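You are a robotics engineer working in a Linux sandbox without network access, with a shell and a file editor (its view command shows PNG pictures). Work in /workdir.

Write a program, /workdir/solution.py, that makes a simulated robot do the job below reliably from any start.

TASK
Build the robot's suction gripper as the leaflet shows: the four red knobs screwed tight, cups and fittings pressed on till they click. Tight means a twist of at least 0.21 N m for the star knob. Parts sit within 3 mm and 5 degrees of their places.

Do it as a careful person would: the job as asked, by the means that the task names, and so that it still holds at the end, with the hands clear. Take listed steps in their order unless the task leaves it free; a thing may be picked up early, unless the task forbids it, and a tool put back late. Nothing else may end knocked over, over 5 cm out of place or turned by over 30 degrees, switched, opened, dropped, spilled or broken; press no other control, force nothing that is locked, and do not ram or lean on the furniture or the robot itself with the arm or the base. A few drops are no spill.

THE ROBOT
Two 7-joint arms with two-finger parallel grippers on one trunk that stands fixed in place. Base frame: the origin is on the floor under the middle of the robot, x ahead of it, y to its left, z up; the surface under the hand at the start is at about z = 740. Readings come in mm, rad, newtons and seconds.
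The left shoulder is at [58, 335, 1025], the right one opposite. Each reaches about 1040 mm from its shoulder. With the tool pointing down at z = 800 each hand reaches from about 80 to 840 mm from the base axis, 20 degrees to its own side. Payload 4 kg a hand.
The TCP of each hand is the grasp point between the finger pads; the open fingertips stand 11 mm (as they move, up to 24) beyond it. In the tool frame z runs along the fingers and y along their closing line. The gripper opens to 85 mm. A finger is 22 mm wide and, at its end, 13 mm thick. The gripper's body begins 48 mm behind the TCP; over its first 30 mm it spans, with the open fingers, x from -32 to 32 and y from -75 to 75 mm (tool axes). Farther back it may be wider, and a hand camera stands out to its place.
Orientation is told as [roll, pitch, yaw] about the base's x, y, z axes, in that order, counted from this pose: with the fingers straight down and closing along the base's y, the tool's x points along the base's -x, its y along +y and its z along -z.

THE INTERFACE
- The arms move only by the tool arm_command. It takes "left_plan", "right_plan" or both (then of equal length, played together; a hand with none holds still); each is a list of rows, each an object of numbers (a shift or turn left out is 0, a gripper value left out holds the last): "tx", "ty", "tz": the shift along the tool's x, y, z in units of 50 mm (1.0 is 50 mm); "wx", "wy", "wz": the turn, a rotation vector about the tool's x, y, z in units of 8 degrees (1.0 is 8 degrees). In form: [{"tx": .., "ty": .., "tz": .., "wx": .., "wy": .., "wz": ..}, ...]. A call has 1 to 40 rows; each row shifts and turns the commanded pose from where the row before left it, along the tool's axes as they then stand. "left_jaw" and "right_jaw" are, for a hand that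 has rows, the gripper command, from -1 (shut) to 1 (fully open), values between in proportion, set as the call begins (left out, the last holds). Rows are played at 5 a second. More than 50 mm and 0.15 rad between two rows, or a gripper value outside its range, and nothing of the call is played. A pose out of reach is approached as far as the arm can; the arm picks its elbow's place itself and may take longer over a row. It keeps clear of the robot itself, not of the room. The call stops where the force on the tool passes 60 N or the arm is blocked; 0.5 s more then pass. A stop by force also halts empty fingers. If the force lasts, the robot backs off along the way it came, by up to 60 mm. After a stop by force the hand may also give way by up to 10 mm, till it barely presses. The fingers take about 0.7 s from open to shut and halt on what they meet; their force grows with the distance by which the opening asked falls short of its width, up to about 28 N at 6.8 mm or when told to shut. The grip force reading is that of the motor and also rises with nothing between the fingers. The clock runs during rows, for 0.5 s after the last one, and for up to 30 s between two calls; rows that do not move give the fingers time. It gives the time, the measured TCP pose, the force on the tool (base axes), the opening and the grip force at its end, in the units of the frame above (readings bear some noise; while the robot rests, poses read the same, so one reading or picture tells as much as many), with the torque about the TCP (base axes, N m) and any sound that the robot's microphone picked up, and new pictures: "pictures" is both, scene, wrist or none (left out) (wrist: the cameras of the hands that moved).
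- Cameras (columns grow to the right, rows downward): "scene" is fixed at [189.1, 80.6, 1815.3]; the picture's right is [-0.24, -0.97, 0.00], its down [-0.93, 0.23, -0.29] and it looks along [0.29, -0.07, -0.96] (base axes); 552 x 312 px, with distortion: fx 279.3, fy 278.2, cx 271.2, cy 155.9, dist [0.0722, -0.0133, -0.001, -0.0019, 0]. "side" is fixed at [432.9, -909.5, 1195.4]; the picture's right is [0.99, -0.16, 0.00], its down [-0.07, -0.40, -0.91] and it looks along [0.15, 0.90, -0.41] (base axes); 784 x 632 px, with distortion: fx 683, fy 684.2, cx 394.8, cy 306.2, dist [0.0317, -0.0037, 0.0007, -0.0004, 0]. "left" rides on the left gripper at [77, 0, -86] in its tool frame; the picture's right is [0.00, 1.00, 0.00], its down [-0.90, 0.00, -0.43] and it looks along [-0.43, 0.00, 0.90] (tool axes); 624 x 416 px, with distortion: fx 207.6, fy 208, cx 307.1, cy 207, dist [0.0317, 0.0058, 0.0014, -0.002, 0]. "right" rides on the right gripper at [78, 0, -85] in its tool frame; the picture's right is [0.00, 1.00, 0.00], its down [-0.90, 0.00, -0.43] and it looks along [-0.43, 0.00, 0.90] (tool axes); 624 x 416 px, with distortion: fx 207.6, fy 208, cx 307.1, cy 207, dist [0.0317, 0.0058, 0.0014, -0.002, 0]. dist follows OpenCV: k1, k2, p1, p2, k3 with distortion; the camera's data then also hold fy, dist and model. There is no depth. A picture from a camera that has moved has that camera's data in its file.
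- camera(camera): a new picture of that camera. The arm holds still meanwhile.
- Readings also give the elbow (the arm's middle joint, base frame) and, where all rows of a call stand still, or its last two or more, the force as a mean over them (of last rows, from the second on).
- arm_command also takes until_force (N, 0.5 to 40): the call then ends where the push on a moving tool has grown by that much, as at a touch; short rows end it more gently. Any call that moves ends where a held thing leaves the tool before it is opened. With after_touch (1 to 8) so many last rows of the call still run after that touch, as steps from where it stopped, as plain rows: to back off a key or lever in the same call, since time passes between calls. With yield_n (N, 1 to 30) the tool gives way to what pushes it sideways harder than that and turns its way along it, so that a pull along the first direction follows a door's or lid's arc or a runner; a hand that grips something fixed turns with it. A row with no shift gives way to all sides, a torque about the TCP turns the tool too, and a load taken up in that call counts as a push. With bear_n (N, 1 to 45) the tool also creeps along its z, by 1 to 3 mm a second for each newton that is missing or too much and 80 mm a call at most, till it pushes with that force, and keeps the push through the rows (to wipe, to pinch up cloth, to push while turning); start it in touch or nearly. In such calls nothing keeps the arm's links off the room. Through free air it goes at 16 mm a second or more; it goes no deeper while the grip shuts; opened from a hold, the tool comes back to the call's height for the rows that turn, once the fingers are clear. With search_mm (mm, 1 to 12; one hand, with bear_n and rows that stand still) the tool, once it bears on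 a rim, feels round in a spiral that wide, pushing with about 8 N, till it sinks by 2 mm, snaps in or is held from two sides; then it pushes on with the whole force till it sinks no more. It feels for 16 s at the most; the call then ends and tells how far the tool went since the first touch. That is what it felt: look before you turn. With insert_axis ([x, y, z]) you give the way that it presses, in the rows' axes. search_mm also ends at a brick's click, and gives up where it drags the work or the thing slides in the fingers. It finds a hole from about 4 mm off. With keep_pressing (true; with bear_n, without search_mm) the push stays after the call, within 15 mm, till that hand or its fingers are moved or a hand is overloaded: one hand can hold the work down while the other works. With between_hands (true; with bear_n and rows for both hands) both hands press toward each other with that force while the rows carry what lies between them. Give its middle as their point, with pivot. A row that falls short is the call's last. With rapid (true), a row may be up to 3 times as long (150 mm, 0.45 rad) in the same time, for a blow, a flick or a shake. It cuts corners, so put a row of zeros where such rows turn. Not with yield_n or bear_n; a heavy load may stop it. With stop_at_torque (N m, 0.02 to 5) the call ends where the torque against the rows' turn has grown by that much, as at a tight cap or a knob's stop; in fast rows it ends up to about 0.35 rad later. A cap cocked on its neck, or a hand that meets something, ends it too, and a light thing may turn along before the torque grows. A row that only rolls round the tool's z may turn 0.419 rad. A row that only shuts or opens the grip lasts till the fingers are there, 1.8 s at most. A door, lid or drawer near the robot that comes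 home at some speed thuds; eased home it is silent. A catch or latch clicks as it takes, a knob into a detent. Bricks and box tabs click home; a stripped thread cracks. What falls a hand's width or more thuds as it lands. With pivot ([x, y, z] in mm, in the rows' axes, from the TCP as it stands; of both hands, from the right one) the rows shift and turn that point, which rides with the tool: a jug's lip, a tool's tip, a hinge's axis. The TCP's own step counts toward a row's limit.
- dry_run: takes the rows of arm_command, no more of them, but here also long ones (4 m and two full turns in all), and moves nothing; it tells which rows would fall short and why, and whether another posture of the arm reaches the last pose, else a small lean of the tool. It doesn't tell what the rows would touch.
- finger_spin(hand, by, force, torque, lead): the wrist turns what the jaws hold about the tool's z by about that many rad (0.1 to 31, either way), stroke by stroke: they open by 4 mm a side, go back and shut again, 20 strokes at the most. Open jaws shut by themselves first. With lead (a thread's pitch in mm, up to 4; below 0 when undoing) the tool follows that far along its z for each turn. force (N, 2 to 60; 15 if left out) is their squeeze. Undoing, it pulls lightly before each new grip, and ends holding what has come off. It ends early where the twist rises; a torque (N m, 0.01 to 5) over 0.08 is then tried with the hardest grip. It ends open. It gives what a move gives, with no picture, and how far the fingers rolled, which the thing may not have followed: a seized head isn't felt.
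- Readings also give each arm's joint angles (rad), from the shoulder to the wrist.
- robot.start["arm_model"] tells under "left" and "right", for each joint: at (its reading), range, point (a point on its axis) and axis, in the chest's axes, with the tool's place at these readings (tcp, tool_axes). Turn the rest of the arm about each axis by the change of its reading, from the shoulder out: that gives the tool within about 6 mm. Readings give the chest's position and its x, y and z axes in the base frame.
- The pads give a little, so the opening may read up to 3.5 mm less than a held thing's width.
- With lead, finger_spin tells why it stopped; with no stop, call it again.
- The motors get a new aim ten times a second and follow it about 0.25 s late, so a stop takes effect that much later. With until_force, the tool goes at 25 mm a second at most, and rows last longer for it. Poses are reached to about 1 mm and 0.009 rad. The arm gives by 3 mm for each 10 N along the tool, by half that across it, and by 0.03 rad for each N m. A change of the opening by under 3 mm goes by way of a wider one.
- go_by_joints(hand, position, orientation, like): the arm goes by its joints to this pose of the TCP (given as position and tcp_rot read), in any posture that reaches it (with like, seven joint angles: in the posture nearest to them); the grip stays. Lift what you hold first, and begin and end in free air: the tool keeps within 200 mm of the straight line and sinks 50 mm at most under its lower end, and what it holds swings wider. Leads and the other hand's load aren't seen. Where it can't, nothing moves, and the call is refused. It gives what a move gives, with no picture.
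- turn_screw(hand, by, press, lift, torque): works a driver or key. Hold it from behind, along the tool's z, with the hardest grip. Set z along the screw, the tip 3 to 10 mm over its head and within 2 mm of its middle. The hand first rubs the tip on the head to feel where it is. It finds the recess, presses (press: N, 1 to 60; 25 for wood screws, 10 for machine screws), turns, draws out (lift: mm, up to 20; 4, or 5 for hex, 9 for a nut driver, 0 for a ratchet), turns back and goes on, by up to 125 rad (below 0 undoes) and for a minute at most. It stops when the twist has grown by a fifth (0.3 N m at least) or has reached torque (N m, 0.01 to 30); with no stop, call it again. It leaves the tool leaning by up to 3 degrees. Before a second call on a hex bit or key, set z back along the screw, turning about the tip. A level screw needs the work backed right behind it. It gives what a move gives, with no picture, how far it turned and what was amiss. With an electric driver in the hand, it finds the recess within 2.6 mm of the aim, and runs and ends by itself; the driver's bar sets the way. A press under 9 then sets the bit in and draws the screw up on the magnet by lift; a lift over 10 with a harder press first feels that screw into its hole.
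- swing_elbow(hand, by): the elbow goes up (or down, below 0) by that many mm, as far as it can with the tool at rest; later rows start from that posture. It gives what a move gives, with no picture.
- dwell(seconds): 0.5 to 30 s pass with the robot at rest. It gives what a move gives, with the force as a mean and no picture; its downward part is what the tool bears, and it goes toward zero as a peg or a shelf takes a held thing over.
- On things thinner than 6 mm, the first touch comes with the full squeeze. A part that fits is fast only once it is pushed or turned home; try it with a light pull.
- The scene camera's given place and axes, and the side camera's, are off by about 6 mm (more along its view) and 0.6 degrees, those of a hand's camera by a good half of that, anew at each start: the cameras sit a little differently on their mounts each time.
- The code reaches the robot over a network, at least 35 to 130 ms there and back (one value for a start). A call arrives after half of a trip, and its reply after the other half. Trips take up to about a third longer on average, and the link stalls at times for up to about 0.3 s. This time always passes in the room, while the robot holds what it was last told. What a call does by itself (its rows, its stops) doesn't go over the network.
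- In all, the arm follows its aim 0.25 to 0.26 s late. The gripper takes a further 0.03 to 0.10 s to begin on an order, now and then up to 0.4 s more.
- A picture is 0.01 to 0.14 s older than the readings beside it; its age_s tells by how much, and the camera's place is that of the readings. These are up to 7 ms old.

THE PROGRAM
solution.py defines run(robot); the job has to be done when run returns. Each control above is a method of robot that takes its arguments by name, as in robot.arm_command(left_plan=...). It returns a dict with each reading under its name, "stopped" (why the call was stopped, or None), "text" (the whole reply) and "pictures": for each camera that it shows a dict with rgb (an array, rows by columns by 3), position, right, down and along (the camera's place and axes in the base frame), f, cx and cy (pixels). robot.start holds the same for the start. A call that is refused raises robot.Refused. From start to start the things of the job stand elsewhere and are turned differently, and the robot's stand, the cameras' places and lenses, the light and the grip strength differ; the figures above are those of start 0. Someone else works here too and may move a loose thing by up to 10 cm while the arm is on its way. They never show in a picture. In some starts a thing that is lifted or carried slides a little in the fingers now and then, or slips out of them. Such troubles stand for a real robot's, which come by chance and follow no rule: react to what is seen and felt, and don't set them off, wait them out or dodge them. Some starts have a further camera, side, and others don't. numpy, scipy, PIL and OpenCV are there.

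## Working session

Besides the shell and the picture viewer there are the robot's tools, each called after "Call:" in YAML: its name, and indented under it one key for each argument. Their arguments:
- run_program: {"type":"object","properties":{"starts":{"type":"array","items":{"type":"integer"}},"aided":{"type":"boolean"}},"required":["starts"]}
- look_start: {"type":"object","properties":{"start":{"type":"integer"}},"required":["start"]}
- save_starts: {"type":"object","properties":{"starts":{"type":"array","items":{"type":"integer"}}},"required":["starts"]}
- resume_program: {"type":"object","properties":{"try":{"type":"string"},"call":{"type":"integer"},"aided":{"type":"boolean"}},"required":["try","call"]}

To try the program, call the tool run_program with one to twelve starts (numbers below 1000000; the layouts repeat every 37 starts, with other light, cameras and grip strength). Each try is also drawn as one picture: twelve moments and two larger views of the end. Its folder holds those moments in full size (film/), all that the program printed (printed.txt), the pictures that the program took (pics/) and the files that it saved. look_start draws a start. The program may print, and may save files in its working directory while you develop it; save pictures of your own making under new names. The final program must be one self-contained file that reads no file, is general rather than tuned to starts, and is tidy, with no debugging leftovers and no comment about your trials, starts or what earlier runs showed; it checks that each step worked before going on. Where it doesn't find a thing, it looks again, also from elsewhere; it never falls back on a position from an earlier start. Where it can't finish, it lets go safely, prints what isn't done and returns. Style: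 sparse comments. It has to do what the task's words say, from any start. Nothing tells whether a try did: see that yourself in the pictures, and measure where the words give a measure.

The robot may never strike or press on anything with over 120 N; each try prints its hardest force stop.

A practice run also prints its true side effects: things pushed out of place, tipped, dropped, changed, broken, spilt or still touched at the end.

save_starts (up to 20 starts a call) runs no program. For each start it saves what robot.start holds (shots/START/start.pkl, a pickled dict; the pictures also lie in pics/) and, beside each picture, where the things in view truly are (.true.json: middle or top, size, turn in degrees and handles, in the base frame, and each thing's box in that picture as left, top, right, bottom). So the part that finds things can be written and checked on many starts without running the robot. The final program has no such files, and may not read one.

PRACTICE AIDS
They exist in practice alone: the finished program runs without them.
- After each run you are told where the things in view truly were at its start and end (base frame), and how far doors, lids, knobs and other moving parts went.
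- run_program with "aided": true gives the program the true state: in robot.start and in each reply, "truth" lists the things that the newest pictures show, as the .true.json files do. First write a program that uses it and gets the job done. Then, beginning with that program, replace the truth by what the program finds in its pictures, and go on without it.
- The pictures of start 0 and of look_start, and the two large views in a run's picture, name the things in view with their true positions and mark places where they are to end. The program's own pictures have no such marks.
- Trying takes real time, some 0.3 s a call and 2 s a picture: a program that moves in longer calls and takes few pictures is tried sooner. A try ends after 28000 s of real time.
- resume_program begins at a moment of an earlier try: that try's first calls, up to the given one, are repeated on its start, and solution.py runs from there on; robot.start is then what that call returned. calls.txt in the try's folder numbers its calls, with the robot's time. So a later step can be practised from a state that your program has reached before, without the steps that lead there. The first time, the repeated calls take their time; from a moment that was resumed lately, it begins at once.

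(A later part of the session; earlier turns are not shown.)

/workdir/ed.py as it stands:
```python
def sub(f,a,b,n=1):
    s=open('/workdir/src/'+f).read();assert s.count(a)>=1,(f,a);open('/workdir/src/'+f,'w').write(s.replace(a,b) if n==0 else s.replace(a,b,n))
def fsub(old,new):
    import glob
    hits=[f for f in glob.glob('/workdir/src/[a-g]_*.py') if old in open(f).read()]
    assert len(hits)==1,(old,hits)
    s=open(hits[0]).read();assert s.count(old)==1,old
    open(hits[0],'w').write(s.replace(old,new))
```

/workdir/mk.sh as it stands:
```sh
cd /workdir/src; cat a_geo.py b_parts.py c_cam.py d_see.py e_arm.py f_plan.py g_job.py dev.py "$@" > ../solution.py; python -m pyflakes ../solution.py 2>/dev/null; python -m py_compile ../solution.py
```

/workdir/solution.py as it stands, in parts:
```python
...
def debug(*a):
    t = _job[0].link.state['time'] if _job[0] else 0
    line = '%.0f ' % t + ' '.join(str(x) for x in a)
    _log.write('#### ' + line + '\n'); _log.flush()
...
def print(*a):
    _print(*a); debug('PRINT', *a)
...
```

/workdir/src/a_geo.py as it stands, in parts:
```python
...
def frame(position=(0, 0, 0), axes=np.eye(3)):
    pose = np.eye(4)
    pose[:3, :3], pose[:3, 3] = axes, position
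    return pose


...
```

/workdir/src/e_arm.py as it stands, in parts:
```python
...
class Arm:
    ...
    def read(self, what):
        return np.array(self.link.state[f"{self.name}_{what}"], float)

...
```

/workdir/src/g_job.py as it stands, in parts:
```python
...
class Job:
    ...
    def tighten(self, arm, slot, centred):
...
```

```bash
cd /workdir; cp -r src /tmp/src_now; (nohup python s1.py $(seq 0 36) > s1a.txt 2>&1 &) ; (nohup python s1.py $(seq -f 'm%g' 0 36) > s1b.txt 2>&1 &) ; cat src/a_geo.py src/c_cam.py
```

```text
"""Builds the suction gripper: booms, knobs, cups, filter, ejector, silencer, sensor."""
import itertools
from collections import Counter, namedtuple
from operator import itemgetter

import cv2
import numpy as np
from scipy.ndimage import map_coordinates
from scipy.optimize import least_squares, minimize
from scipy.spatial.transform import Rotation

TABLE = 740.0
UP = np.array([0.0, 0.0, 1.0])
TOOL_DOWN = np.diag([-1.0, 1.0, -1.0])
SCORE = itemgetter(0)


class Trouble(Exception):
    """A step did not work."""


# ---------------------------------------------------------------- geometry

def turn(vector):
    return Rotation.from_rotvec(vector).as_matrix()


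def turn_z(angle):
    return turn(UP * angle)


def turn_vector(matrix):
    return Rotation.from_matrix(matrix).as_rotvec()


def frame(position=(0, 0, 0), axes=np.eye(3)):
    pose = np.eye(4)
    pose[:3, :3], pose[:3, 3] = axes, position
    return pose


def shifted(pose, shift):
    return frame(pose[:3, 3] + shift, pose[:3, :3])


def at_height(pose, z):
    return frame((*pose[:2, 3], z), pose[:3, :3])


def inverse(pose):
    return frame(-pose[:3, :3].T @ pose[:3, 3], pose[:3, :3].T)


def apply(pose, points):
    return np.asarray(points, float) @ pose[:3, :3].T + pose[:3, 3]


def heading(angle):
    return np.array([np.cos(angle), np.sin(angle), 0.0])


def bearing(vector):
    return np.arctan2(vector[..., 1], vector[..., 0])


def wrap(angle):
    return (angle + np.pi) % (2 * np.pi) - np.pi


def length(vector):
    return np.linalg.norm(vector, axis=-1)


def tool_axes(yaw, lean=(0, 0, 0)):
    return turn(lean) @ turn_z(yaw) @ TOOL_DOWN


def yaw_of(axes):
    return np.arctan2(-axes[..., 1, 0] - axes[..., 0, 1], axes[..., 1, 1] - axes[..., 0, 0])


def yaw_and_lean(axes):
    lean = np.cross(-UP, axes[:, 2])
    return yaw_of(axes), lean * np.arccos(np.clip(-axes[2, 2], -1, 1)) / (length(lean) + 1e-12)


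# ---------------------------------------------------------------- pictures

class View:
    """A picture with its camera. A hand's camera is placed from the tool's pose and its mount."""

    def __init__(self, picture, arm=None):
        self.rgb = np.ascontiguousarray(picture["rgb"])
        self.focal = np.array([picture["f"], picture.get("fy", picture["f"])])
        self.centre = np.array([picture["cx"], picture["cy"]])
        self.dist = np.array(picture.get("dist", np.zeros(5)), float)
        axes = np.array([picture[k] for k in ("right", "down", "along")], float).T
        self.given = frame(picture["position"], turn(turn_vector(axes)))
        self.arm = arm
        if arm:
            self.tool, self.opening = arm.pose, arm.opening

    @property
    def pose(self):
        return self.tool @ self.arm.mount if self.arm else self.given

    def project(self, points, pose=None):
        local = apply(inverse(self.pose if pose is None else pose), points)
        depth = np.maximum(local[..., 2], 1.0)
        x, y = local[..., 0] / depth, local[..., 1] / depth
        k1, k2, p1, p2, k3 = self.dist
        r2 = np.minimum(x * x + y * y, 4.0)
        gain = 1 + r2 * (k1 + r2 * (k2 + r2 * k3))
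        u = x * gain + 2 * p1 * x * y + p2 * (r2 + 2 * x * x)
        v = y * gain + 2 * p2 * x * y + p1 * (r2 + 2 * y * y)
        return np.clip(np.stack([u, v], -1) * self.focal + self.centre, -9e3, 9e3)

    def shows(self, point):
        local = apply(inverse(self.pose), point)
        pixel = self.project(point)
        return length(local[:2]) < 1.9 * local[2] and (pixel > 0).all() and (pixel < self.rgb.shape[1::-1]).all()

    def onto(self, pixel, z):
        """The point at height z that a pixel shows."""
        normal = (np.asarray(pixel, float) - self.centre) / self.focal
        ray = cv2.undistortPoints(normal.reshape(1, 1, 2), np.eye(3), self.dist).ravel()
        pose = self.pose
        ray = pose[:3, :3] @ np.append(ray, 1)
        return pose[:3, 3] + ray * (z - pose[2, 3]) / min(ray[2], -0.05)

    def sample(self, image, points):
        pixels = self.project(points).astype(np.float32)
        return cv2.remap(image, pixels[..., 0], pixels[..., 1], cv2.INTER_LINEAR)

    def table_and_dark(self):
        image = cv2.GaussianBlur(self.rgb, (0, 0), 1).astype(np.float32) + 2
        value = image.mean(2)
        bright = value > cv2.threshold(value.astype(np.uint8), 0, 1, cv2.THRESH_OTSU)[0]
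        tint = image / value[..., None]
        value /= np.median(value[bright])
        table = (length(tint - np.median(tint[bright], 0)) < 0.07) & (value > 0.6)
        return table.astype(np.float32), (~table & (value > 0.22) & (value < 0.8)).astype(np.float32)


def spot_plate(views):
    """The rough pose of the hub: a dark square with table all round it."""
    xs, ys = np.arange(0, 1100, 5.0), np.arange(-1000, 1000, 5.0)
    grid = np.stack(np.broadcast_arrays(xs[:, None], ys, PLATE_LEVEL), -1)
    light = sum(view.sample(np.subtract(*view.table_and_dark()), grid) for view in views)
    x, y = np.mgrid[-180:181:5, -180:181:5]

    def mean_over(mask):
        return cv2.filter2D(light, -1, mask / mask.sum())

    found = []
    for yaw in np.radians(np.arange(-45, 45, 3)):
        a, b = x * np.cos(yaw) + y * np.sin(yaw), y * np.cos(yaw) - x * np.sin(yaw)
        out = np.maximum(abs(a), abs(b))
        sides = [mean_over((out > 98) & (out < 128) & (side == out)) for side in (a, -a, b, -b)]
        score = (np.mean(sides, 0) + np.min(sides, 0)) / 2 - mean_over(out < 92)
        i, j = np.unravel_index(score.argmax(), score.shape)
        found.append((score[i, j], xs[i], ys[j], yaw))
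    score, x, y, yaw = max(found)
    return frame((x, y, TABLE), turn_z(yaw)) if score > 1.5 else None


def plate_outline(eye):
    """Points on the plate's outline as seen from eye, and their outward normals (hub frame)."""
    points, normals = [], []
    for side in range(4):
        normal = heading(side * np.pi / 2)
        if abs(eye @ normal - PLATE_HALF - 5) < 12:
            continue
        z = PLATE_UNDER if eye @ normal > PLATE_HALF else PLATE_TOP
        for along in np.linspace(-80, 80, 41):
            points.append(normal * PLATE_HALF + np.cross(UP, normal) * along + UP * z)
            normals.append(normal)
    return np.array(points), np.array(normals)


def find_edges(view, pose, points, normals, reach):
    """Where the picture steps from plate to table near these points, with the step's direction."""
    pixels = view.project(points, pose)
    along = view.project(points + np.cross(normals, UP), pose) - pixels
    along /= length(along)[:, None] + 1e-9
    across = along[:, ::-1] * [1, -1]
    across *= np.sign(((view.project(points + normals, pose) - pixels) * across).sum(1))[:, None]
    steps = np.arange(-reach - 3, reach + 3.01, 0.25)
    grey = view.rgb.mean(2)
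    spots = pixels[:, None] + steps[:, None] * across[:, None]
    profile = np.mean([map_coordinates(grey, (spots + k * along[:, None]).T[::-1], order=1, cval=np.nan).T
                       for k in (-1, 0, 1)], 0)
    slope = np.nan_to_num(profile[:, 6:] - profile[:, :-6])
    rows = np.arange(len(slope))
    peak = slope[:, 9:-9].argmax(1) + 9
    near = np.arange(-6, 7)
    weight = slope[rows[:, None], peak[:, None] + near]
    weight = np.maximum(weight - slope[rows, peak][:, None] / 2, 0) + 1e-9
    offset = steps[peak + 3] + weight @ near / weight.sum(1) / 4
    inner, outer = profile[rows, peak - 6], profile[rows, peak + 12]
    good = np.isfinite(profile).all(1) & (inner > 0.2 * outer) & (inner < 0.8 * outer) & (outer > 50)
    return points[good], (pixels + offset[:, None] * across)[good], across[good]


def calibrate(hub, views):
    """Fits the hub's pose and the hand cameras' mounts to the plate's edges in all the views."""
    arms = sorted({view.arm for view in views}, key=lambda arm: arm.name)

    def unpack(x):
        mounts = {arm: arm.given_mount @ frame(d[:3], turn(d[3:] / 100))
                  for arm, d in zip(arms, x[3:].reshape(-1, 6))}
        return hub @ frame((x[0], x[1], 0), turn_z(x[2] / 100)), mounts

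    def misses(x, edges):
        place, mounts = unpack(x)
        return np.concatenate(
            [((view.project(points, inverse(place) @ view.tool @ mounts[view.arm]) - pixels) * across).sum(1)
             for view, (points, pixels, across) in zip(views, edges)]
            + [x[3:] * np.tile([0.14] * 3 + [0.8] * 3, len(arms))])

    x = np.zeros(3 + 6 * len(arms))
    for reach in (20, 12, 6, 3, 2, 2):
        place, mounts = unpack(x)
        poses = [inverse(place) @ view.tool @ mounts[view.arm] for view in views]
        edges = [find_edges(view, pose, *plate_outline(pose[:3, 3]), reach) for view, pose in zip(views, poses)]
        fit = least_squares(misses, x, loss="soft_l1", f_scale=0.2, args=(edges,))
        x = fit.x
    if (abs(fit.fun) < 0.5).sum() < 35 * len(views):
        return None
    place, mounts = unpack(x)
    for arm in arms:
        arm.mount = mounts[arm]
    return place


def face_filter_side(hub, views):
    """Turns the hub's frame so that its x points to the large brass pin."""
    def brass(pose):
        top = apply(pose, [[(60 + x, y, PLATE_TOP + 9) for x in (-3, 0, 3) for y in (-3, 0, 3)]])
        colours = np.array([view.sample(view.rgb, top).mean((0, 1)) for view in views]) + 10
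        return np.mean(np.log(colours[:, 0] / colours[:, 2]))

    return max((hub @ frame(axes=turn_z(k * np.pi / 2)) for k in range(4)), key=brass)
```

```bash
cd /workdir; cat src/d_see.py
```

```text
# ---------------------------------------------------------------- recognising parts

NEUTRALS = ("grey", "pale", "white", "dark", "glossy", "steel")
WARM = ("brass", "yellow", "orange")


def alike(colour):
    """The colours that can be mistaken for this one."""
    if colour in ("white", "pale"):
        return ("grey", "white", "glossy", "steel")
    if colour in NEUTRALS:
        return NEUTRALS + ("slate",) * (colour != "grey")
    return WARM if colour in WARM else (colour,)


def ramp(value, middle, half):
    return np.clip((value - middle) / (2 * half) + 0.5, 0, 1)


def colour_maps(rgb, tint):
    """How much each pixel looks like each colour of the parts, judged against the table's own colour."""
    image = cv2.GaussianBlur(rgb.astype(np.float32), (0, 0), 0.6) + 4
    warm = np.log(image[..., 0] / image[..., 1]) - tint[0]
    cool = np.log(image[..., 2] / image[..., 1]) - tint[1]
    strength, hue = np.hypot(warm, cool), np.degrees(np.arctan2(-cool, warm))
    value = image.mean(2)
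    table = ((strength < 0.055) & (value > 35)).astype(np.float32)
    level = np.median(value[table > 0]) if table.any() else 150.0
    value /= (cv2.GaussianBlur(value * table, (0, 0), 14) + level * 0.03) / (cv2.GaussianBlur(table, (0, 0), 14) + 0.03)

    def vivid(middle, spread, least):
        return ramp(strength, least, 0.12) * ramp(spread - abs((hue - middle + 180) % 360 - 180), 0, 4) * ramp(value, 0.16, 0.05)

    plain = 1 - ramp(strength, 0.28, 0.06)
    neutral = ramp(cool - warm, 0.085, 0.04) * plain
    glossy = np.maximum(neutral, 1 - ramp(value, 0.3, 0.08))
    unlettered = cv2.morphologyEx(vivid(168, 25, 0.29), cv2.MORPH_CLOSE, disc(4))
    return {"red": vivid(-3, 20, 0.29), "orange": vivid(37, 19, 0.36), "yellow": vivid(82, 14, 0.45),
            "brass": vivid(68, 22, 0.2), "green": unlettered, "blue": vivid(-125, 22, 0.34),
            "grey": neutral * ramp(value, 0.25, 0.06), "pale": neutral * ramp(value, 0.72, 0.08),
            "white": plain * np.maximum(ramp(cool - warm, 0.055, 0.03) * ramp(value, 0.62, 0.1), ramp(value, 1.2, 0.08)),
            "glossy": glossy, "dark": glossy * (1 - ramp(value, 0.62, 0.12)),
            "shade": 1 - ramp(value, 0.16, 0.05), "plain": plain}


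def table_tint(views, hub):
    spots = apply(hub, [[(x, y, 0) for x in range(-180, 150, 8) for y in range(-500, 500, 8)]])
    colours = np.vstack([view.sample(view.rgb, spots)[0] for view in views]) + 4.0
    tints = np.log(colours[:, ::2] / colours[:, 1:2])[colours.mean(1) > 70]
    blueness = tints[:, 1] - tints[:, 0]
    return np.median(tints[abs(blueness - np.percentile(blueness, 25)) < 0.04], 0)


def fill_hull(image, pixels, value=1):
    hull = cv2.convexHull(np.round(pixels * 16).astype(np.int32))
    cv2.fillConvexPoly(image, hull, value, shift=4)


def disc(radius):
    return cv2.getStructuringElement(cv2.MORPH_ELLIPSE, (2 * radius + 1,) * 2)


def grow(mask, pixels):
    return cv2.dilate(mask, disc(pixels))


def silhouette(view, bodies):
    mask = np.zeros(view.rgb.shape[:2], np.uint8)
    for solid, place in bodies:
        fill_outline(view, mask, apply(place, solid.corners))
    return mask


def fill_outline(view, mask, points):
    if np.ptp(points, axis=0).max() > 100 and len(points) <= 40:
        corners = points[::max(len(points) // 8, 1)]
        points = np.vstack([points] + [np.linspace(a, b, 40) for a, b in itertools.combinations(corners, 2)])
    local = apply(inverse(view.pose), points)
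    points = points[length(local[:, :2]) < 2.6 * local[:, 2]]
    if len(points) > 2:
        fill_hull(mask, view.project(points))


def hand_silhouette(view):
    mask = np.zeros(view.rgb.shape[:2], np.uint8)
    star = np.vstack([np.eye(3), -np.eye(3)])
    for piece, mirror in itertools.product(hand_pieces(view.opening)[:5], (1, -1)):
        points = (piece[:, None, :3] + piece[:, None, 3:] * star * 1.2).reshape(-1, 3) * [1, mirror, 1]
        fill_outline(view, mask, apply(view.tool, points))
    return grow(mask, 3)


class Window:
    """The patch of a picture round a part, in which poses of that part are scored."""

    def __init__(self, view, kind, pose, unknown, margin=14):
        self.view, self.kind, self.camera, self.margin = view, kind, view.pose, margin
        self.raised = Part(kind, pose).level > TABLE
        self.colours = sorted({solid.colour for solid in SHAPES[kind]} - {"steel"})
        self.corners = np.vstack([solid.corners for solid in SHAPES[kind]])
        self.cuts = np.cumsum([len(solid.corners) for solid in SHAPES[kind]])[:-1]
        pixels = view.project(apply(pose, self.corners))
        self.grain = length(apply(pose, MIDDLES[kind]) - self.camera[:3, 3]) / view.focal[0]
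        self.origin = np.clip(pixels.min(0) - margin / self.grain - 3, -60, 900)
        size = np.clip(pixels.max(0) + margin / self.grain + 3 - self.origin, 8, 500)
        self.zoom = min(5.0, 190 / np.sqrt(size.prod()))
        warp = np.column_stack([np.eye(2) / self.zoom, self.origin])
        size = tuple(int(n) for n in size * self.zoom)

        def cut(image):
            return cv2.warpAffine(image.astype(np.float32), warp, size, flags=cv2.INTER_LINEAR | cv2.WARP_INVERSE_MAP)

        self.known = np.array([cut(unknown(colour) == 0) for colour in self.colours])
        self.likeness = np.array([cut(view.maps[colour]) for colour in self.colours]) * self.known
        self.known[[colour not in NEUTRALS for colour in self.colours]] *= 1 - cut(view.maps["shade"])
        self.gain = 2 * self.likeness - self.known

    def paint(self, pose):
        labels = np.zeros(self.known.shape[1:], np.uint8)
        pixels = (self.view.project(apply(pose, self.corners), self.camera) - self.origin) * self.zoom
        eye = apply(inverse(pose), self.camera[:3, 3])[2]
        pieces = sorted(zip(SHAPES[self.kind], np.split(pixels, self.cuts)), key=lambda p: -abs(p[0].pose[2, 3] - eye))
        for solid, points in pieces:
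            if solid.colour == "grey" and (self.raised or abs(pose[2, 0]) > 0.9):  # only the upper face stands out
                fill_hull(labels, points, 99)
                points = points[np.argsort(solid.corners @ pose[2, :3])[4:]]
            fill_hull(labels, points, 99 if solid.colour == "steel" else self.colours.index(solid.colour) + 1)
        return labels

    def score(self, pose):
        labels = self.paint(pose)
        return sum(gain[labels == k + 1].sum() for k, gain in enumerate(self.gain)) / self.zoom ** 2

    def judge(self, pose):
        """How well the pose fits (0 to 1), what share of the part is in sight, and on how many pixels."""
        labels = self.paint(pose)
        painted = (labels > 0).astype(np.uint8)
        band = grow(painted, int(max(5 / self.grain, 3) * self.zoom)) > grow(painted, int(self.zoom))
        hits = sum(like[labels == k + 1].sum() for k, like in enumerate(self.likeness))
        seen = sum(known[labels == k + 1].sum() for k, known in enumerate(self.known))
        main = self.colours.index("grey" if self.kind == "boom" else KEY_COLOUR[self.kind])
        whole = ((labels > 0) & (labels < 99)).sum()
        return hits / (seen + self.likeness[main][band].sum() + 1), seen / (whole + 1), seen / self.zoom ** 2


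def slid(part, before, hidden, after):
    """Whether a part that stood at its pose in the first picture has moved in the fingers by the second."""
    outline = silhouette(before, part.bodies())
    rows, columns = np.nonzero(cv2.erode(outline, np.ones((3, 5), np.uint8)) > hidden)
    if len(rows) < 100:
        return False
    if part.kind in ("knob", "cup"):  # too plain to be matched: only their far rim tells
        rim = np.roll(outline, -7, 0) > np.roll(outline, 7, 0)
        rim &= abs(np.arange(rim.shape[1]) - columns.mean()) < 1.3 * columns.std()
        change = (after.maps[KEY_COLOUR[part.kind]] - before.maps[KEY_COLOUR[part.kind]])[rim].astype(float)
        debug("slid", part.kind, change.mean() * 14)
        return abs(change.mean()) * 14 > 2 and hidden[rim].mean() < 0.1
    first, second = (cv2.GaussianBlur(np.log(view.rgb + 12.0), (0, 0), 0.8) for view in (before, after))
    first = first[rows, columns]
    y, x = (rows - rows.mean()) / 30, (columns - columns.mean()) / 30
    shading = np.stack([y ** i * x ** j for i in range(4) for j in range(3 - i // 2)], 1)

    def misfit(shift):
        moved = np.stack([map_coordinates(second[..., k], (rows + shift, columns), order=1, mode="nearest") for k in range(3)], 1)
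        terms = np.hstack([moved, shading])
        return np.sqrt(np.mean((terms @ np.linalg.lstsq(terms, first, rcond=None)[0] - first) ** 2))

    shifts = np.arange(-12, 12.1, 0.5)
    misfits = np.array([misfit(shift) for shift in shifts])
    debug("slid", part.kind, len(rows), shifts[misfits.argmin()], np.round(misfits[[24, misfits.argmin(), 20, 28, 12, 36]] * 100, 1))
    return abs(shifts[misfits.argmin()]) > (1.2 if misfit(0) > 1.15 * misfits.min() else 3)


def nudged(kind, pose, motion):
    """The pose after a shift and a turn about the part's middle (six numbers, base axes)."""
    middle, spin = apply(pose, MIDDLES[kind]), turn(motion[3:])
    return frame(middle + motion[:3] + spin @ (pose[:3, 3] - middle), spin @ pose[:3, :3])


def table_motions(kind, pose):
    arm = {"boom": 35, "ejector": 20}.get(kind, 10)
    turns = int(kind not in ROUND or abs(pose[2, 2]) < 0.97)
    rolls = int(kind == "knob" and abs(pose[2, 2]) < 0.97)
    return np.array([[1, 0, 0, 0, 0, 0], [0, 1, 0, 0, 0, 0]] + [[0, 0, 0, 0, 0, 1 / arm]] * turns
                    + [[0, 0, 0, *pose[:3, 2] / arm]] * rolls)


def refine(windows, pose, motions, step=4.0, finest=0.1):
    kind = windows[0].kind

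    def cost(x):
        if abs(x).max() > windows[0].margin:
            return 1e9
        return -sum(window.score(nudged(kind, pose, x @ motions)) for window in windows)

    x = np.zeros(len(motions))
    for size in (step, step / 3):
        simplex = np.vstack([x, x + np.eye(len(x)) * size])
        fit = minimize(cost, x, method="Nelder-Mead",
                       options=dict(initial_simplex=simplex, xatol=finest, fatol=1e10, maxfev=60 * len(x)))
        x = fit.x
    return -fit.fun, nudged(kind, pose, x @ motions)


def best_rests(windows, spot, spills, level, tries=2):
    """For each way to lie, the best score and pose of a part that is seen near a spot; the best of all first."""
    kind = windows[0].kind
    found = []
    for spill in spills:
        lying = Rotation.from_euler("xy", spill, degrees=True).as_matrix()
        plain = kind in ROUND and abs(lying[2, 2]) > 0.97
        span = np.pi / 3 if kind == "knob" and abs(lying[2, 2]) > 0.97 else 2 * np.pi
        yaws = [0] if plain else np.arange(0, span, np.pi / 12 if kind in ("boom", "knob") else np.pi / 8)
        poses = [resting(kind, turn_z(yaw) @ lying, *spot[:2], level) for yaw in yaws]
        best = np.argmax([sum(window.score(pose) for window in windows) for pose in poses])
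        starts = (poses[best:] + poses[:best])[::max(len(poses) // tries, 4)]
        found.append(max((refine(windows, pose, table_motions(kind, pose), finest=0.3) for pose in starts), key=SCORE))
    return sorted(found, key=SCORE, reverse=True)


def find_leaflet(hub, views):
    """Finds the leaflet by its foot: a long straight edge on the table that all the views agree on."""
    xs, ys = np.arange(100, 460, 2.0), np.arange(-560, 561, 2.0)
    grid = apply(hub, np.stack(np.broadcast_arrays(xs[:, None], ys, 0.0), -1))
    edges = seen = 0.0
    for view in views:
        clear = cv2.erode(view.sample(1.0 - hand_silhouette(view), grid), np.ones((5, 5))) > 0.99
        light = cv2.blur(view.sample(np.log(view.rgb.mean(2) + 8), grid), (7, 1))
        edges, seen = edges + np.minimum(abs(cv2.Sobel(light, -1, 0, 1)), 0.5) * clear, seen + clear
    edges = np.minimum(cv2.blur(edges / (seen + 0.3), (1, 3)), 0.25)
    x, y = np.mgrid[-130:131:2, -260:261:2]
    found = []
    for yaw in np.radians(np.arange(-25, 25.1, 0.75)):
        a, b = x * np.cos(yaw) + y * np.sin(yaw), abs(y * np.cos(yaw) - x * np.sin(yaw))
        line = (abs(a) < 4) & (b < LEAFLET_HALF + 30)
        weights = line * np.sign(LEAFLET_HALF - b) - 0.2 * ((abs(a + 22) < 10) & (b < LEAFLET_HALF))
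        score = cv2.filter2D(edges, -1, weights / line.sum(), borderType=cv2.BORDER_CONSTANT)
        score[xs < 140] = -9
        i, j = np.unravel_index(score.argmax(), score.shape)
        found.append((score[i, j], xs[i], ys[j], yaw))
    _, x, y, yaw = max(found)
    return hub @ frame((x, y, 0), turn_z(yaw))


class World:
    """What is known of the table: the hub, the leaflet and the parts."""

    def __init__(self, hub, views):
        self.hub, self.leaflet = hub, find_leaflet(hub, views)
        self.tints = {arm: table_tint([view for view in views if view.arm is arm], hub) for arm in {view.arm for view in views}}
        self.parts, self.trails, self.failures = [], {}, {}

    def local(self, point):
        return apply(inverse(self.hub), point)

    def leaflet_bodies(self):
        leaning = self.leaflet @ frame(axes=turn([0, 0.5, 0]))
        return [(LEAFLET_BOARD, leaning), (LEAFLET_STAND, leaning), (LEAFLET_FOOT, self.leaflet)]

    def bodies(self, *without):
        return ([(solid, self.hub) for solid in HUB_TOP + HUB_FOOT] + self.leaflet_bodies()
                + [body for part in self.parts if part not in without for body in part.bodies()])

    def loose(self, kind=None):
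        return [part for part in self.parts if not part.mounted and kind in (None, part.kind)]

    def on_table(self, point, margin=0.0):
        x, y, _ = self.local(point).T
        free = (x > TABLE_NEAR + margin) & (x < TABLE_FAR - margin) & (abs(y) < TABLE_SIDE - margin)
        x, y, _ = apply(inverse(self.leaflet), point).T
        return free & ((x < -margin) | (abs(y) > LEAFLET_HALF + 6 + margin))

    def prepare(self, view):
        view.maps = {colour: image.astype(np.float16) for colour, image in colour_maps(view.rgb, self.tints[view.arm]).items()}
        view.hand = hand_silhouette(view)
        top = np.zeros_like(view.hand)
        fill_outline(view, top, apply(self.hub, [(x, y, 0) for x in (TABLE_NEAR + 4, TABLE_FAR)
                                                 for y in (4 - TABLE_SIDE, TABLE_SIDE - 4)]))
        view.leaflet, view.plate = silhouette(view, self.leaflet_bodies()), silhouette(view, [(PLATE, self.hub)])
        view.backdrop = grow(1 - top, 2) | view.leaflet
        value, shown = view.rgb.mean(2), view.plate > view.hand
        if shown.any():  # on the plate, light grey is what is brighter than its surroundings and wider than lettering
            scale = np.clip(view.focal[0] / length(self.local(view.pose[:3, 3]) - UP * PLATE_TOP), 0.6, 1.8)
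            around = cv2.medianBlur(np.where(shown, value, np.median(value[shown])).astype(np.uint8), 2 * int(50 * scale) + 1)
            bright = cv2.morphologyEx(ramp((value + 4) / (around + 4.0), 1.27, 0.08) * shown, cv2.MORPH_OPEN, disc(int(3.5 * scale)))
            for colour in ("grey", "pale", "white"):
                view.maps[colour][shown] = (bright * view.maps["plain"])[shown]
        return view

    def lookalikes(self, view, colour):
        """Where the hub shows a colour that can be mistaken for this one."""
        foot, top = (silhouette(view, [(solid, self.hub) for solid in solids if solid.colour in alike(colour)])
                     for solids in (HUB_FOOT, HUB_TOP))
        return (foot > view.plate) | top

    def masks(self, view, spot, without=None):
        """For each colour, the pixels that say nothing about a part at this spot."""
        eye, above = view.pose[:3, 3], spot[2] > PLATE_LEVEL
        front, behind = [(solid, self.hub) for solid in HUB_TOP if not above], []
        for part in self.parts:
            if part is not without and (length(part.middle - spot) < 220):
                nearer = part.mounted or length(part.middle - eye) < length(spot - eye)
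                (front if nearer and not above else behind).extend(part.bodies())
        hidden = view.hand | grow(silhouette(view, front), 2)

        def unknown(colour):
            mask = silhouette(view, [body for body in behind if body[0].colour in alike(colour)]) | self.lookalikes(view, colour)
            return hidden | grow(mask, 2) | (view.backdrop if colour in NEUTRALS else 0)

        return unknown

    def window(self, view, part, margin=14):
        return Window(view, part.kind, part.pose, self.masks(view, part.middle, part), margin)

    def unexplained(self, view, kind, spills):
        """Where the picture has this kind's key colour and nothing known accounts for it."""
        colour = KEY_COLOUR[kind]
        bodies = [body for part in self.parts for body in part.bodies()
                  if not part.mounted or colour in NEUTRALS or body[0].colour in alike(colour)]
        known = grow(silhouette(view, bodies) | self.lookalikes(view, colour) | view.leaflet, 2)
        taken = view.hand | known | (view.backdrop if colour in NEUTRALS else 0)
        shown = view.maps[colour] > 0.5
        if spills and kind == "silencer":  # upside down it shows little but its collar
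            shown |= (view.maps["dark"] > 0.5) & (grow(view.plate, 3) == 0)
        return cv2.morphologyEx((shown & (taken == 0)).astype(np.uint8), cv2.MORPH_CLOSE, np.ones((3, 3)))

    def sightings(self, view, kind, patches):
        """The spots that a picture's patches may show, with their levels; other pictures tell of ones high on the hub."""
        height, eye = MIDDLES[kind][2] * (1.7 if kind == "sensor" else 1.2), view.pose[:3, 3]
        perches = PLATE_LEVEL + np.arange(10, 55, 4.0)
        _, _, stats, centres = cv2.connectedComponentsWithStats(patches[view])
        for pixels, centre in sorted(zip(stats[1:, 4], map(tuple, centres[1:])), reverse=True)[:12]:
            levels = [PLATE_LEVEL if abs(self.local(view.onto(centre, PLATE_LEVEL))[:2]).max() < PLATE_HALF - 4 else TABLE]
            ray = np.array([view.onto(centre, level + height) for level in perches])
            votes = (length(self.local(ray)[:, :2]) < 175) * sum(
                other.sample(mask, ray[None])[0] for other, mask in patches.items() if length(other.pose[:3, 3] - eye) > 90)
            if votes.any() and any(part.mounted for part in self.parts):
                levels.append(perches[votes == votes.max()].mean())
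            for level in levels:
                spot = view.onto(centre, level + height)
                area = pixels * (length(spot - eye) / view.focal[0]) ** 2
                if pixels >= 10 and area > (500 if kind == "boom" else 70) and self.on_table(spot):
                    yield spot, level

    def possible(self, kind, fits):
        """The fits that do not put the part inside the plate or the table."""
        return [fit for fit in fits if gaps(fit[1], part_balls(kind), [(PLATE, self.hub)])[0] > -4]

    def missing(self):
        return [kind for kind, count in COUNTS.items() if sum(part.kind == kind for part in self.parts) < count]

    def weigh(self, view, part):
        """Fits the part to a picture and keeps the best pose so far; returns the evidence that it is there."""
        if not view.shows(part.middle):
            return 0.0
        window = self.window(view, part)
        before, share, pixels = window.judge(part.pose)
        if pixels < 20 or share < 0.15:
            return 0.0
        _, pose = refine([window], part.pose, table_motions(part.kind, part.pose), step=2.5, finest=0.2)
        if part.kind in OBLONG:
            pose = max(pose, nudged(part.kind, pose, np.append(0 * UP, np.pi * UP)), key=window.score)
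        match, fitted_share, _ = window.judge(pose)
        if match > 0.55 and fitted_share > share / 2:
            share, sureness = fitted_share, match ** 2 * min(fitted_share, 0.9) ** 2 / window.grain
            if sureness > part.sureness or (before < 0.7 * match and sureness > 0.2):
                part.pose, part.sureness = pose, sureness
        elif fitted_share <= share / 2:
            match = before
        return (match - 0.45) * share ** 2 / window.grain

    def discover(self, fresh, views, spills=False):
        """Adds missing parts that show in the fresh pictures and that all the pictures agree on."""
        for kind in sorted(self.missing(), key=list(KEY_COLOUR).index):
            found, patches = [], {view: self.unexplained(view, kind, spills) for view in views}
            for view in fresh:
                for spot, level in self.sightings(view, kind, patches):
                    if any(length(part.middle - spot) < (45 if kind == "boom" else 16) for _, part in found):
                        continue
                    guess = resting(kind, np.eye(3), *spot[:2], level)
                    window = Window(view, kind, guess, self.masks(view, spot), 62 if kind == "boom" else 30)
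                    fits = self.possible(kind, best_rests([window], spot, [(0, 0)] + SPILLS[kind] * spills, level))
                    part = Part(kind, fits[0][1] if fits else guess)
                    if self.weigh(view, part) > 0 and part.sureness and self.on_table(part.middle):
                        nearest = sorted(views, key=lambda v: length(v.pose[:3, 3] - spot) + 1e3 * (not v.shows(spot)))
                        found.append((sum(self.weigh(other, part) for other in nearest[:6]), part))
            for evidence, part in sorted(found, key=SCORE, reverse=True):
                others = [body for other in self.loose() for body in other.bodies()]
                if evidence > 0.01 and kind in self.missing() and distances([part.middle], others)[0] > 4:
                    self.parts.append(part)
                    part.examined, part.failures = not spills and part.sureness > 0.1, self.failures.pop(kind, 0)
                    if len(fresh) == 1: debug("PRINT found", part.kind, self.local(part.middle), "%.2f" % evidence)

    def revise(self, view):
        """Corrects the loose parts near the camera and forgets those that are no longer there."""
        for part in self.loose():
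            if length(part.middle - view.pose[:3, 3]) < 330 and self.weigh(view, part) < -0.06:
                self.forget(part)

    def forget(self, part, *carried_to):
        """Gives a part up as lost, and notes the way along which to look for it."""
        self.parts.remove(part)
        debug("PRINT forget", part.kind, self.local(part.middle))
        self.failures[part.kind] = part.failures + 1
        self.trails[part.kind] = np.linspace(part.middle, (part.middle, *carried_to)[-1], 12)

    def confirm(self, view, part):
        """Fits a part afresh from close by, in case it was moved or mistaken."""
        if part.upright:
            wide = self.window(view, part, 62 if part.kind == "boom" else 30)
            score, part.pose = best_rests([wide], part.middle, [(0, 0)], part.level)[0]
            if part.kind not in OBLONG and part.failures % 2 == 0:
                part.examined = best_rests([wide], part.middle, SPILLS[part.kind], part.level)[0][0] < 1.02 * score
        part.sureness = 0
        self.weigh(view, part)
        match, share, _ = self.window(view, part).judge(part.pose)
        debug("confirm", part.kind, "%.2f %.2f" % (match, share))
        if share > 0.3 and match < (0.5 if part.upright else 0.4):
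            self.forget(part)

    def settle(self, part, views):
        """Finds from several pictures how a part lies: flat in one of its usual ways, or propped on something."""
        windows = [self.window(view, part, 40 if part.kind == "boom" else 24) for view in views]
        standing = best_rests(windows, part.middle, [(0, 0)], part.level)[0]
        spilt = self.possible(part.kind, best_rests(windows, part.middle, SPILLS[part.kind], part.level, tries=6)) or [standing]
        doubt = 0.04 + 0.3 * (1 - max(window.judge(standing[1])[1] for window in windows))
        score, pose = spilt[0] if spilt[0][0] > standing[0] + doubt * abs(standing[0]) else standing
        propped = [refine(windows, start, np.diag([1, 1, 1, 0.05, 0.05, 0.05])) for _, start in [standing] + spilt[:3]]
        needed = score + ((0.16 if part.level == TABLE else 0.04) + doubt) * abs(score)
        debug("settle", part.kind, score, spilt[0][0], max(propped, key=SCORE)[0], pose[2, :3], max(propped, key=SCORE)[1][2, :3], [np.round(w.judge(pose), 2) for w in windows])
        part.pose = max([(needed, pose)] + self.possible(part.kind, propped), key=SCORE)[1]
        part.sureness, part.examined = 0.4, True
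        if max(match * (share > 0.15) for match, share, _ in (window.judge(part.pose) for window in windows)) < 0.5:
            self.forget(part)
```

```bash
cd /workdir; cat src/dev.py; cat st.sh
```

```text
# ---- development wrapper
import pickle, time
np.set_printoptions(suppress=True, precision=2, linewidth=200)
_look, _n = Arm.look, [0]
def _save(self, *a, **k):
    v = _look(self, *a, **k)
    pickle.dump(dict(pic=self.link.state['pictures'][self.name], tool=v.tool, opening=v.opening, arm=self.name, mount=self.mount,
                     given=self.given_mount, truth=self.link.state.get('truth')), open(f'v{_n[0]:03d}.pkl', 'wb'))
    _n[0] += 1
    return v
Arm.look = _save
_call = Link.call
LIMIT = [2600]
_log = open('log.txt', 'w')
def _logged(self, control, **a):
    try: r = _call(self, control, **a)
    except Trouble as t:
        debug('PRINT REFUSED', str(t)[:200]); raise
    if r.get('time', 0) > LIMIT[0]: raise SystemError('time limit')
    h = a.get('hand') or ('left' if 'left_plan' in a else 'right')
    opts = {k: (round(v, 2) if isinstance(v, float) else v) for k, v in a.items() if not k.endswith('plan')}
    if 'left_position' in r:
        _log.write(f"{r['time']} {control[:6]} {h[0]} n{len(a.get(h + '_plan', []))} {opts} p{r[h + '_position']} r{r[h + '_tcp_rot']} F{r[h + '_contact_force']} Tz{r[h + '_torque'][2]} w{r[h + '_grip_width']} j{np.round(r[h + '_joint angles'], 1).tolist()} v{_n[0]}\n")
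    for l in r['text'].split('\n'):
        if not l.startswith(('left_', 'right_', 'time', 'chest')) and 'joints allow a turn' not in l and l.strip(): _log.write('    | ' + l[:260] + '\n')
    _log.flush()
    return r
Link.call = _logged

_job = [None]
def debug(*a):
    t = _job[0].link.state['time'] if _job[0] else 0
    line = '%.0f ' % t + ' '.join(str(x) for x in a)
    _log.write('#### ' + line + '\n'); _log.flush()
_print = print
def print(*a):
    _print(*a); debug('PRINT', *a)
_init = Job.__init__
def _init2(self, robot):
    _init(self, robot); _job[0] = self
Job.__init__ = _init2
_pick = Job.pick
def _pick2(self, plan):
    debug('pick', plan.part.kind, plan.arm.name, 'cost %.1f' % plan.cost, 'lean %.0f' % np.degrees(lean_of(plan.part.pose @ plan.hold)), plan.way_out)
    _pick(self, plan)
Job.pick = _pick2
_chk = Job.check_hold
def _chk2(self):
    h = self.held.hold
    r = _chk(self)
    T = [t for t in (self.link.state.get('truth') or []) if self.held.part.kind in t['name']]
    if T:
        p = self.held.part; top = SKINS[p.kind][:, 2].max()
        m = apply(self.held.arm.pose @ inverse(h), UP * top / 2)
        t = min(T, key=lambda t: length(np.array(t['centre']) - m))
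        debug('truth-in-hand (tool axes)', (np.array(t['centre']) - m) @ self.held.arm.pose[:3, :3])
    return r
Job.check_hold = _chk2
_run = run
def run(robot):
    t0 = time.time()
    try:
        _run(robot)
    except Exception:
        import traceback; e = traceback.format_exc(); print(e[-60:] if 'SystemError' in e else e[-1200:])
    j = _job[0]
    if j.world: pickle.dump(j.world.hub, open('hub.pkl', 'wb')); pickle.dump({a.name: a.mount for a in j.arms}, open('mounts.pkl', 'wb'))
    print('real %.0f sim %.0f cpu %.0f' % (time.time() - t0, j.link.state['time'], time.process_time()))
for r in "$@"; do echo "== $r"; grep '^####' runs/$r/log.txt | grep ' step \|PRINT\|settle\| pick ' | cut -c6- | sed -E 's/\[array.*//; s/blocked /b/; s/(\.[0-9])[0-9]+/\1/g; s/  +/ /g; s/\[0\. 0\. 0\.\]//; s/step [a-z]+ /> /; s/; trying again//' | cut -c1-90 | awk '/ pick /{printf " | %s %s %s/%s",$3,$4,$6,$8;next}{printf "\n%s",$0}END{print ""}' | tail -n +2 | head -${N:-40}; done
```

```bash
cd /workdir; cat > mkfinal.sh <<'E'
cd /workdir/src; cat a_geo.py b_parts.py c_cam.py d_see.py e_arm.py f_plan.py g_job.py | grep -v 'debug(' > ../solution.py; python -m pyflakes ../solution.py 2>&1 | head; python -m py_compile ../solution.py; wc ../solution.py
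E
sh mkfinal.sh; cat > unused.py <<'E'
import ast,re,collections
s=open('/workdir/solution.py').read();t=ast.parse(s)
words=collections.Counter(re.findall(r'[A-Za-z_]\w*',s))
for n in ast.walk(t):
    if isinstance(n,(ast.FunctionDef,ast.ClassDef)) and words[n.name]<2: print('unused def',n.name)
    if isinstance(n,ast.Name) and isinstance(n.ctx,ast.Store) and words[n.id]<2: print('unused name',n.id)
    if isinstance(n,ast.Attribute) and isinstance(n.ctx,ast.Store) and not any(isinstance(m,ast.Attribute) and m.attr==n.attr and isinstance(m.ctx,ast.Load) for m in ast.walk(t)): print('attr',n.attr)
    if isinstance(n,ast.FunctionDef):
        loads={m.id for m in ast.walk(n) if isinstance(m,ast.Name) and isinstance(m.ctx,ast.Load)}
        for m in ast.walk(n):
            if isinstance(m,ast.Name) and isinstance(m.ctx,ast.Store) and m.id not in loads and m.id!='_': print('local',n.name,m.id)
        for a in n.args.args:
            if a.arg not in loads and a.arg!='self': print('arg',n.name,a.arg)
print(max(map(len,s.splitlines())),sum(len(l)>130 for l in s.splitlines()),sum(len(l)>120 for l in s.splitlines()))
E
python unused.py; cat s1a.txt s1b.txt | cut -c1-200
```

```text
python3.13: No module named pyflakes
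  1990  12320 100464 ../solution.py
unused def run
arg lay_boom slot
arg tighten slot
143 13 50
0 ok 5s kno:l eje:r ................
1 ok 10s kno:l cup:l kno:l sil:l sen:l/30 ................
m0 ok 6s kno:r eje:l ................
m1 ok 10s kno:r cup:r kno:r sil:r sen:r/30 ................
```

```bash
cd /workdir; cat > e9.py <<'E'
from ed import fsub
fsub('''        self.tighten(arm, slot, frame(''','''        self.tighten(arm, frame(''')
fsub('def tighten(self, arm, slot, centred):','def tighten(self, arm, centred):')
E
python e9.py; sh mk.sh; cat s1a.txt s1b.txt | cut -c1-200
```

```text
0 ok 5s kno:l eje:r ................
1 ok 10s kno:l cup:l kno:l sil:l sen:l/30 ................
2 ok 14s boo:r eje:r kno:r kno:r kno:r/30 RAKE(knob 2.9) boo:r kno:r ................
m0 ok 6s kno:r eje:l ................
m1 ok 10s kno:r cup:r kno:r sil:r sen:r/30 ................
m2 ok 11s eje:l kno:l kno:l kno:l/30 RAKE(knob 2.9) boo:l kno:l ................
```

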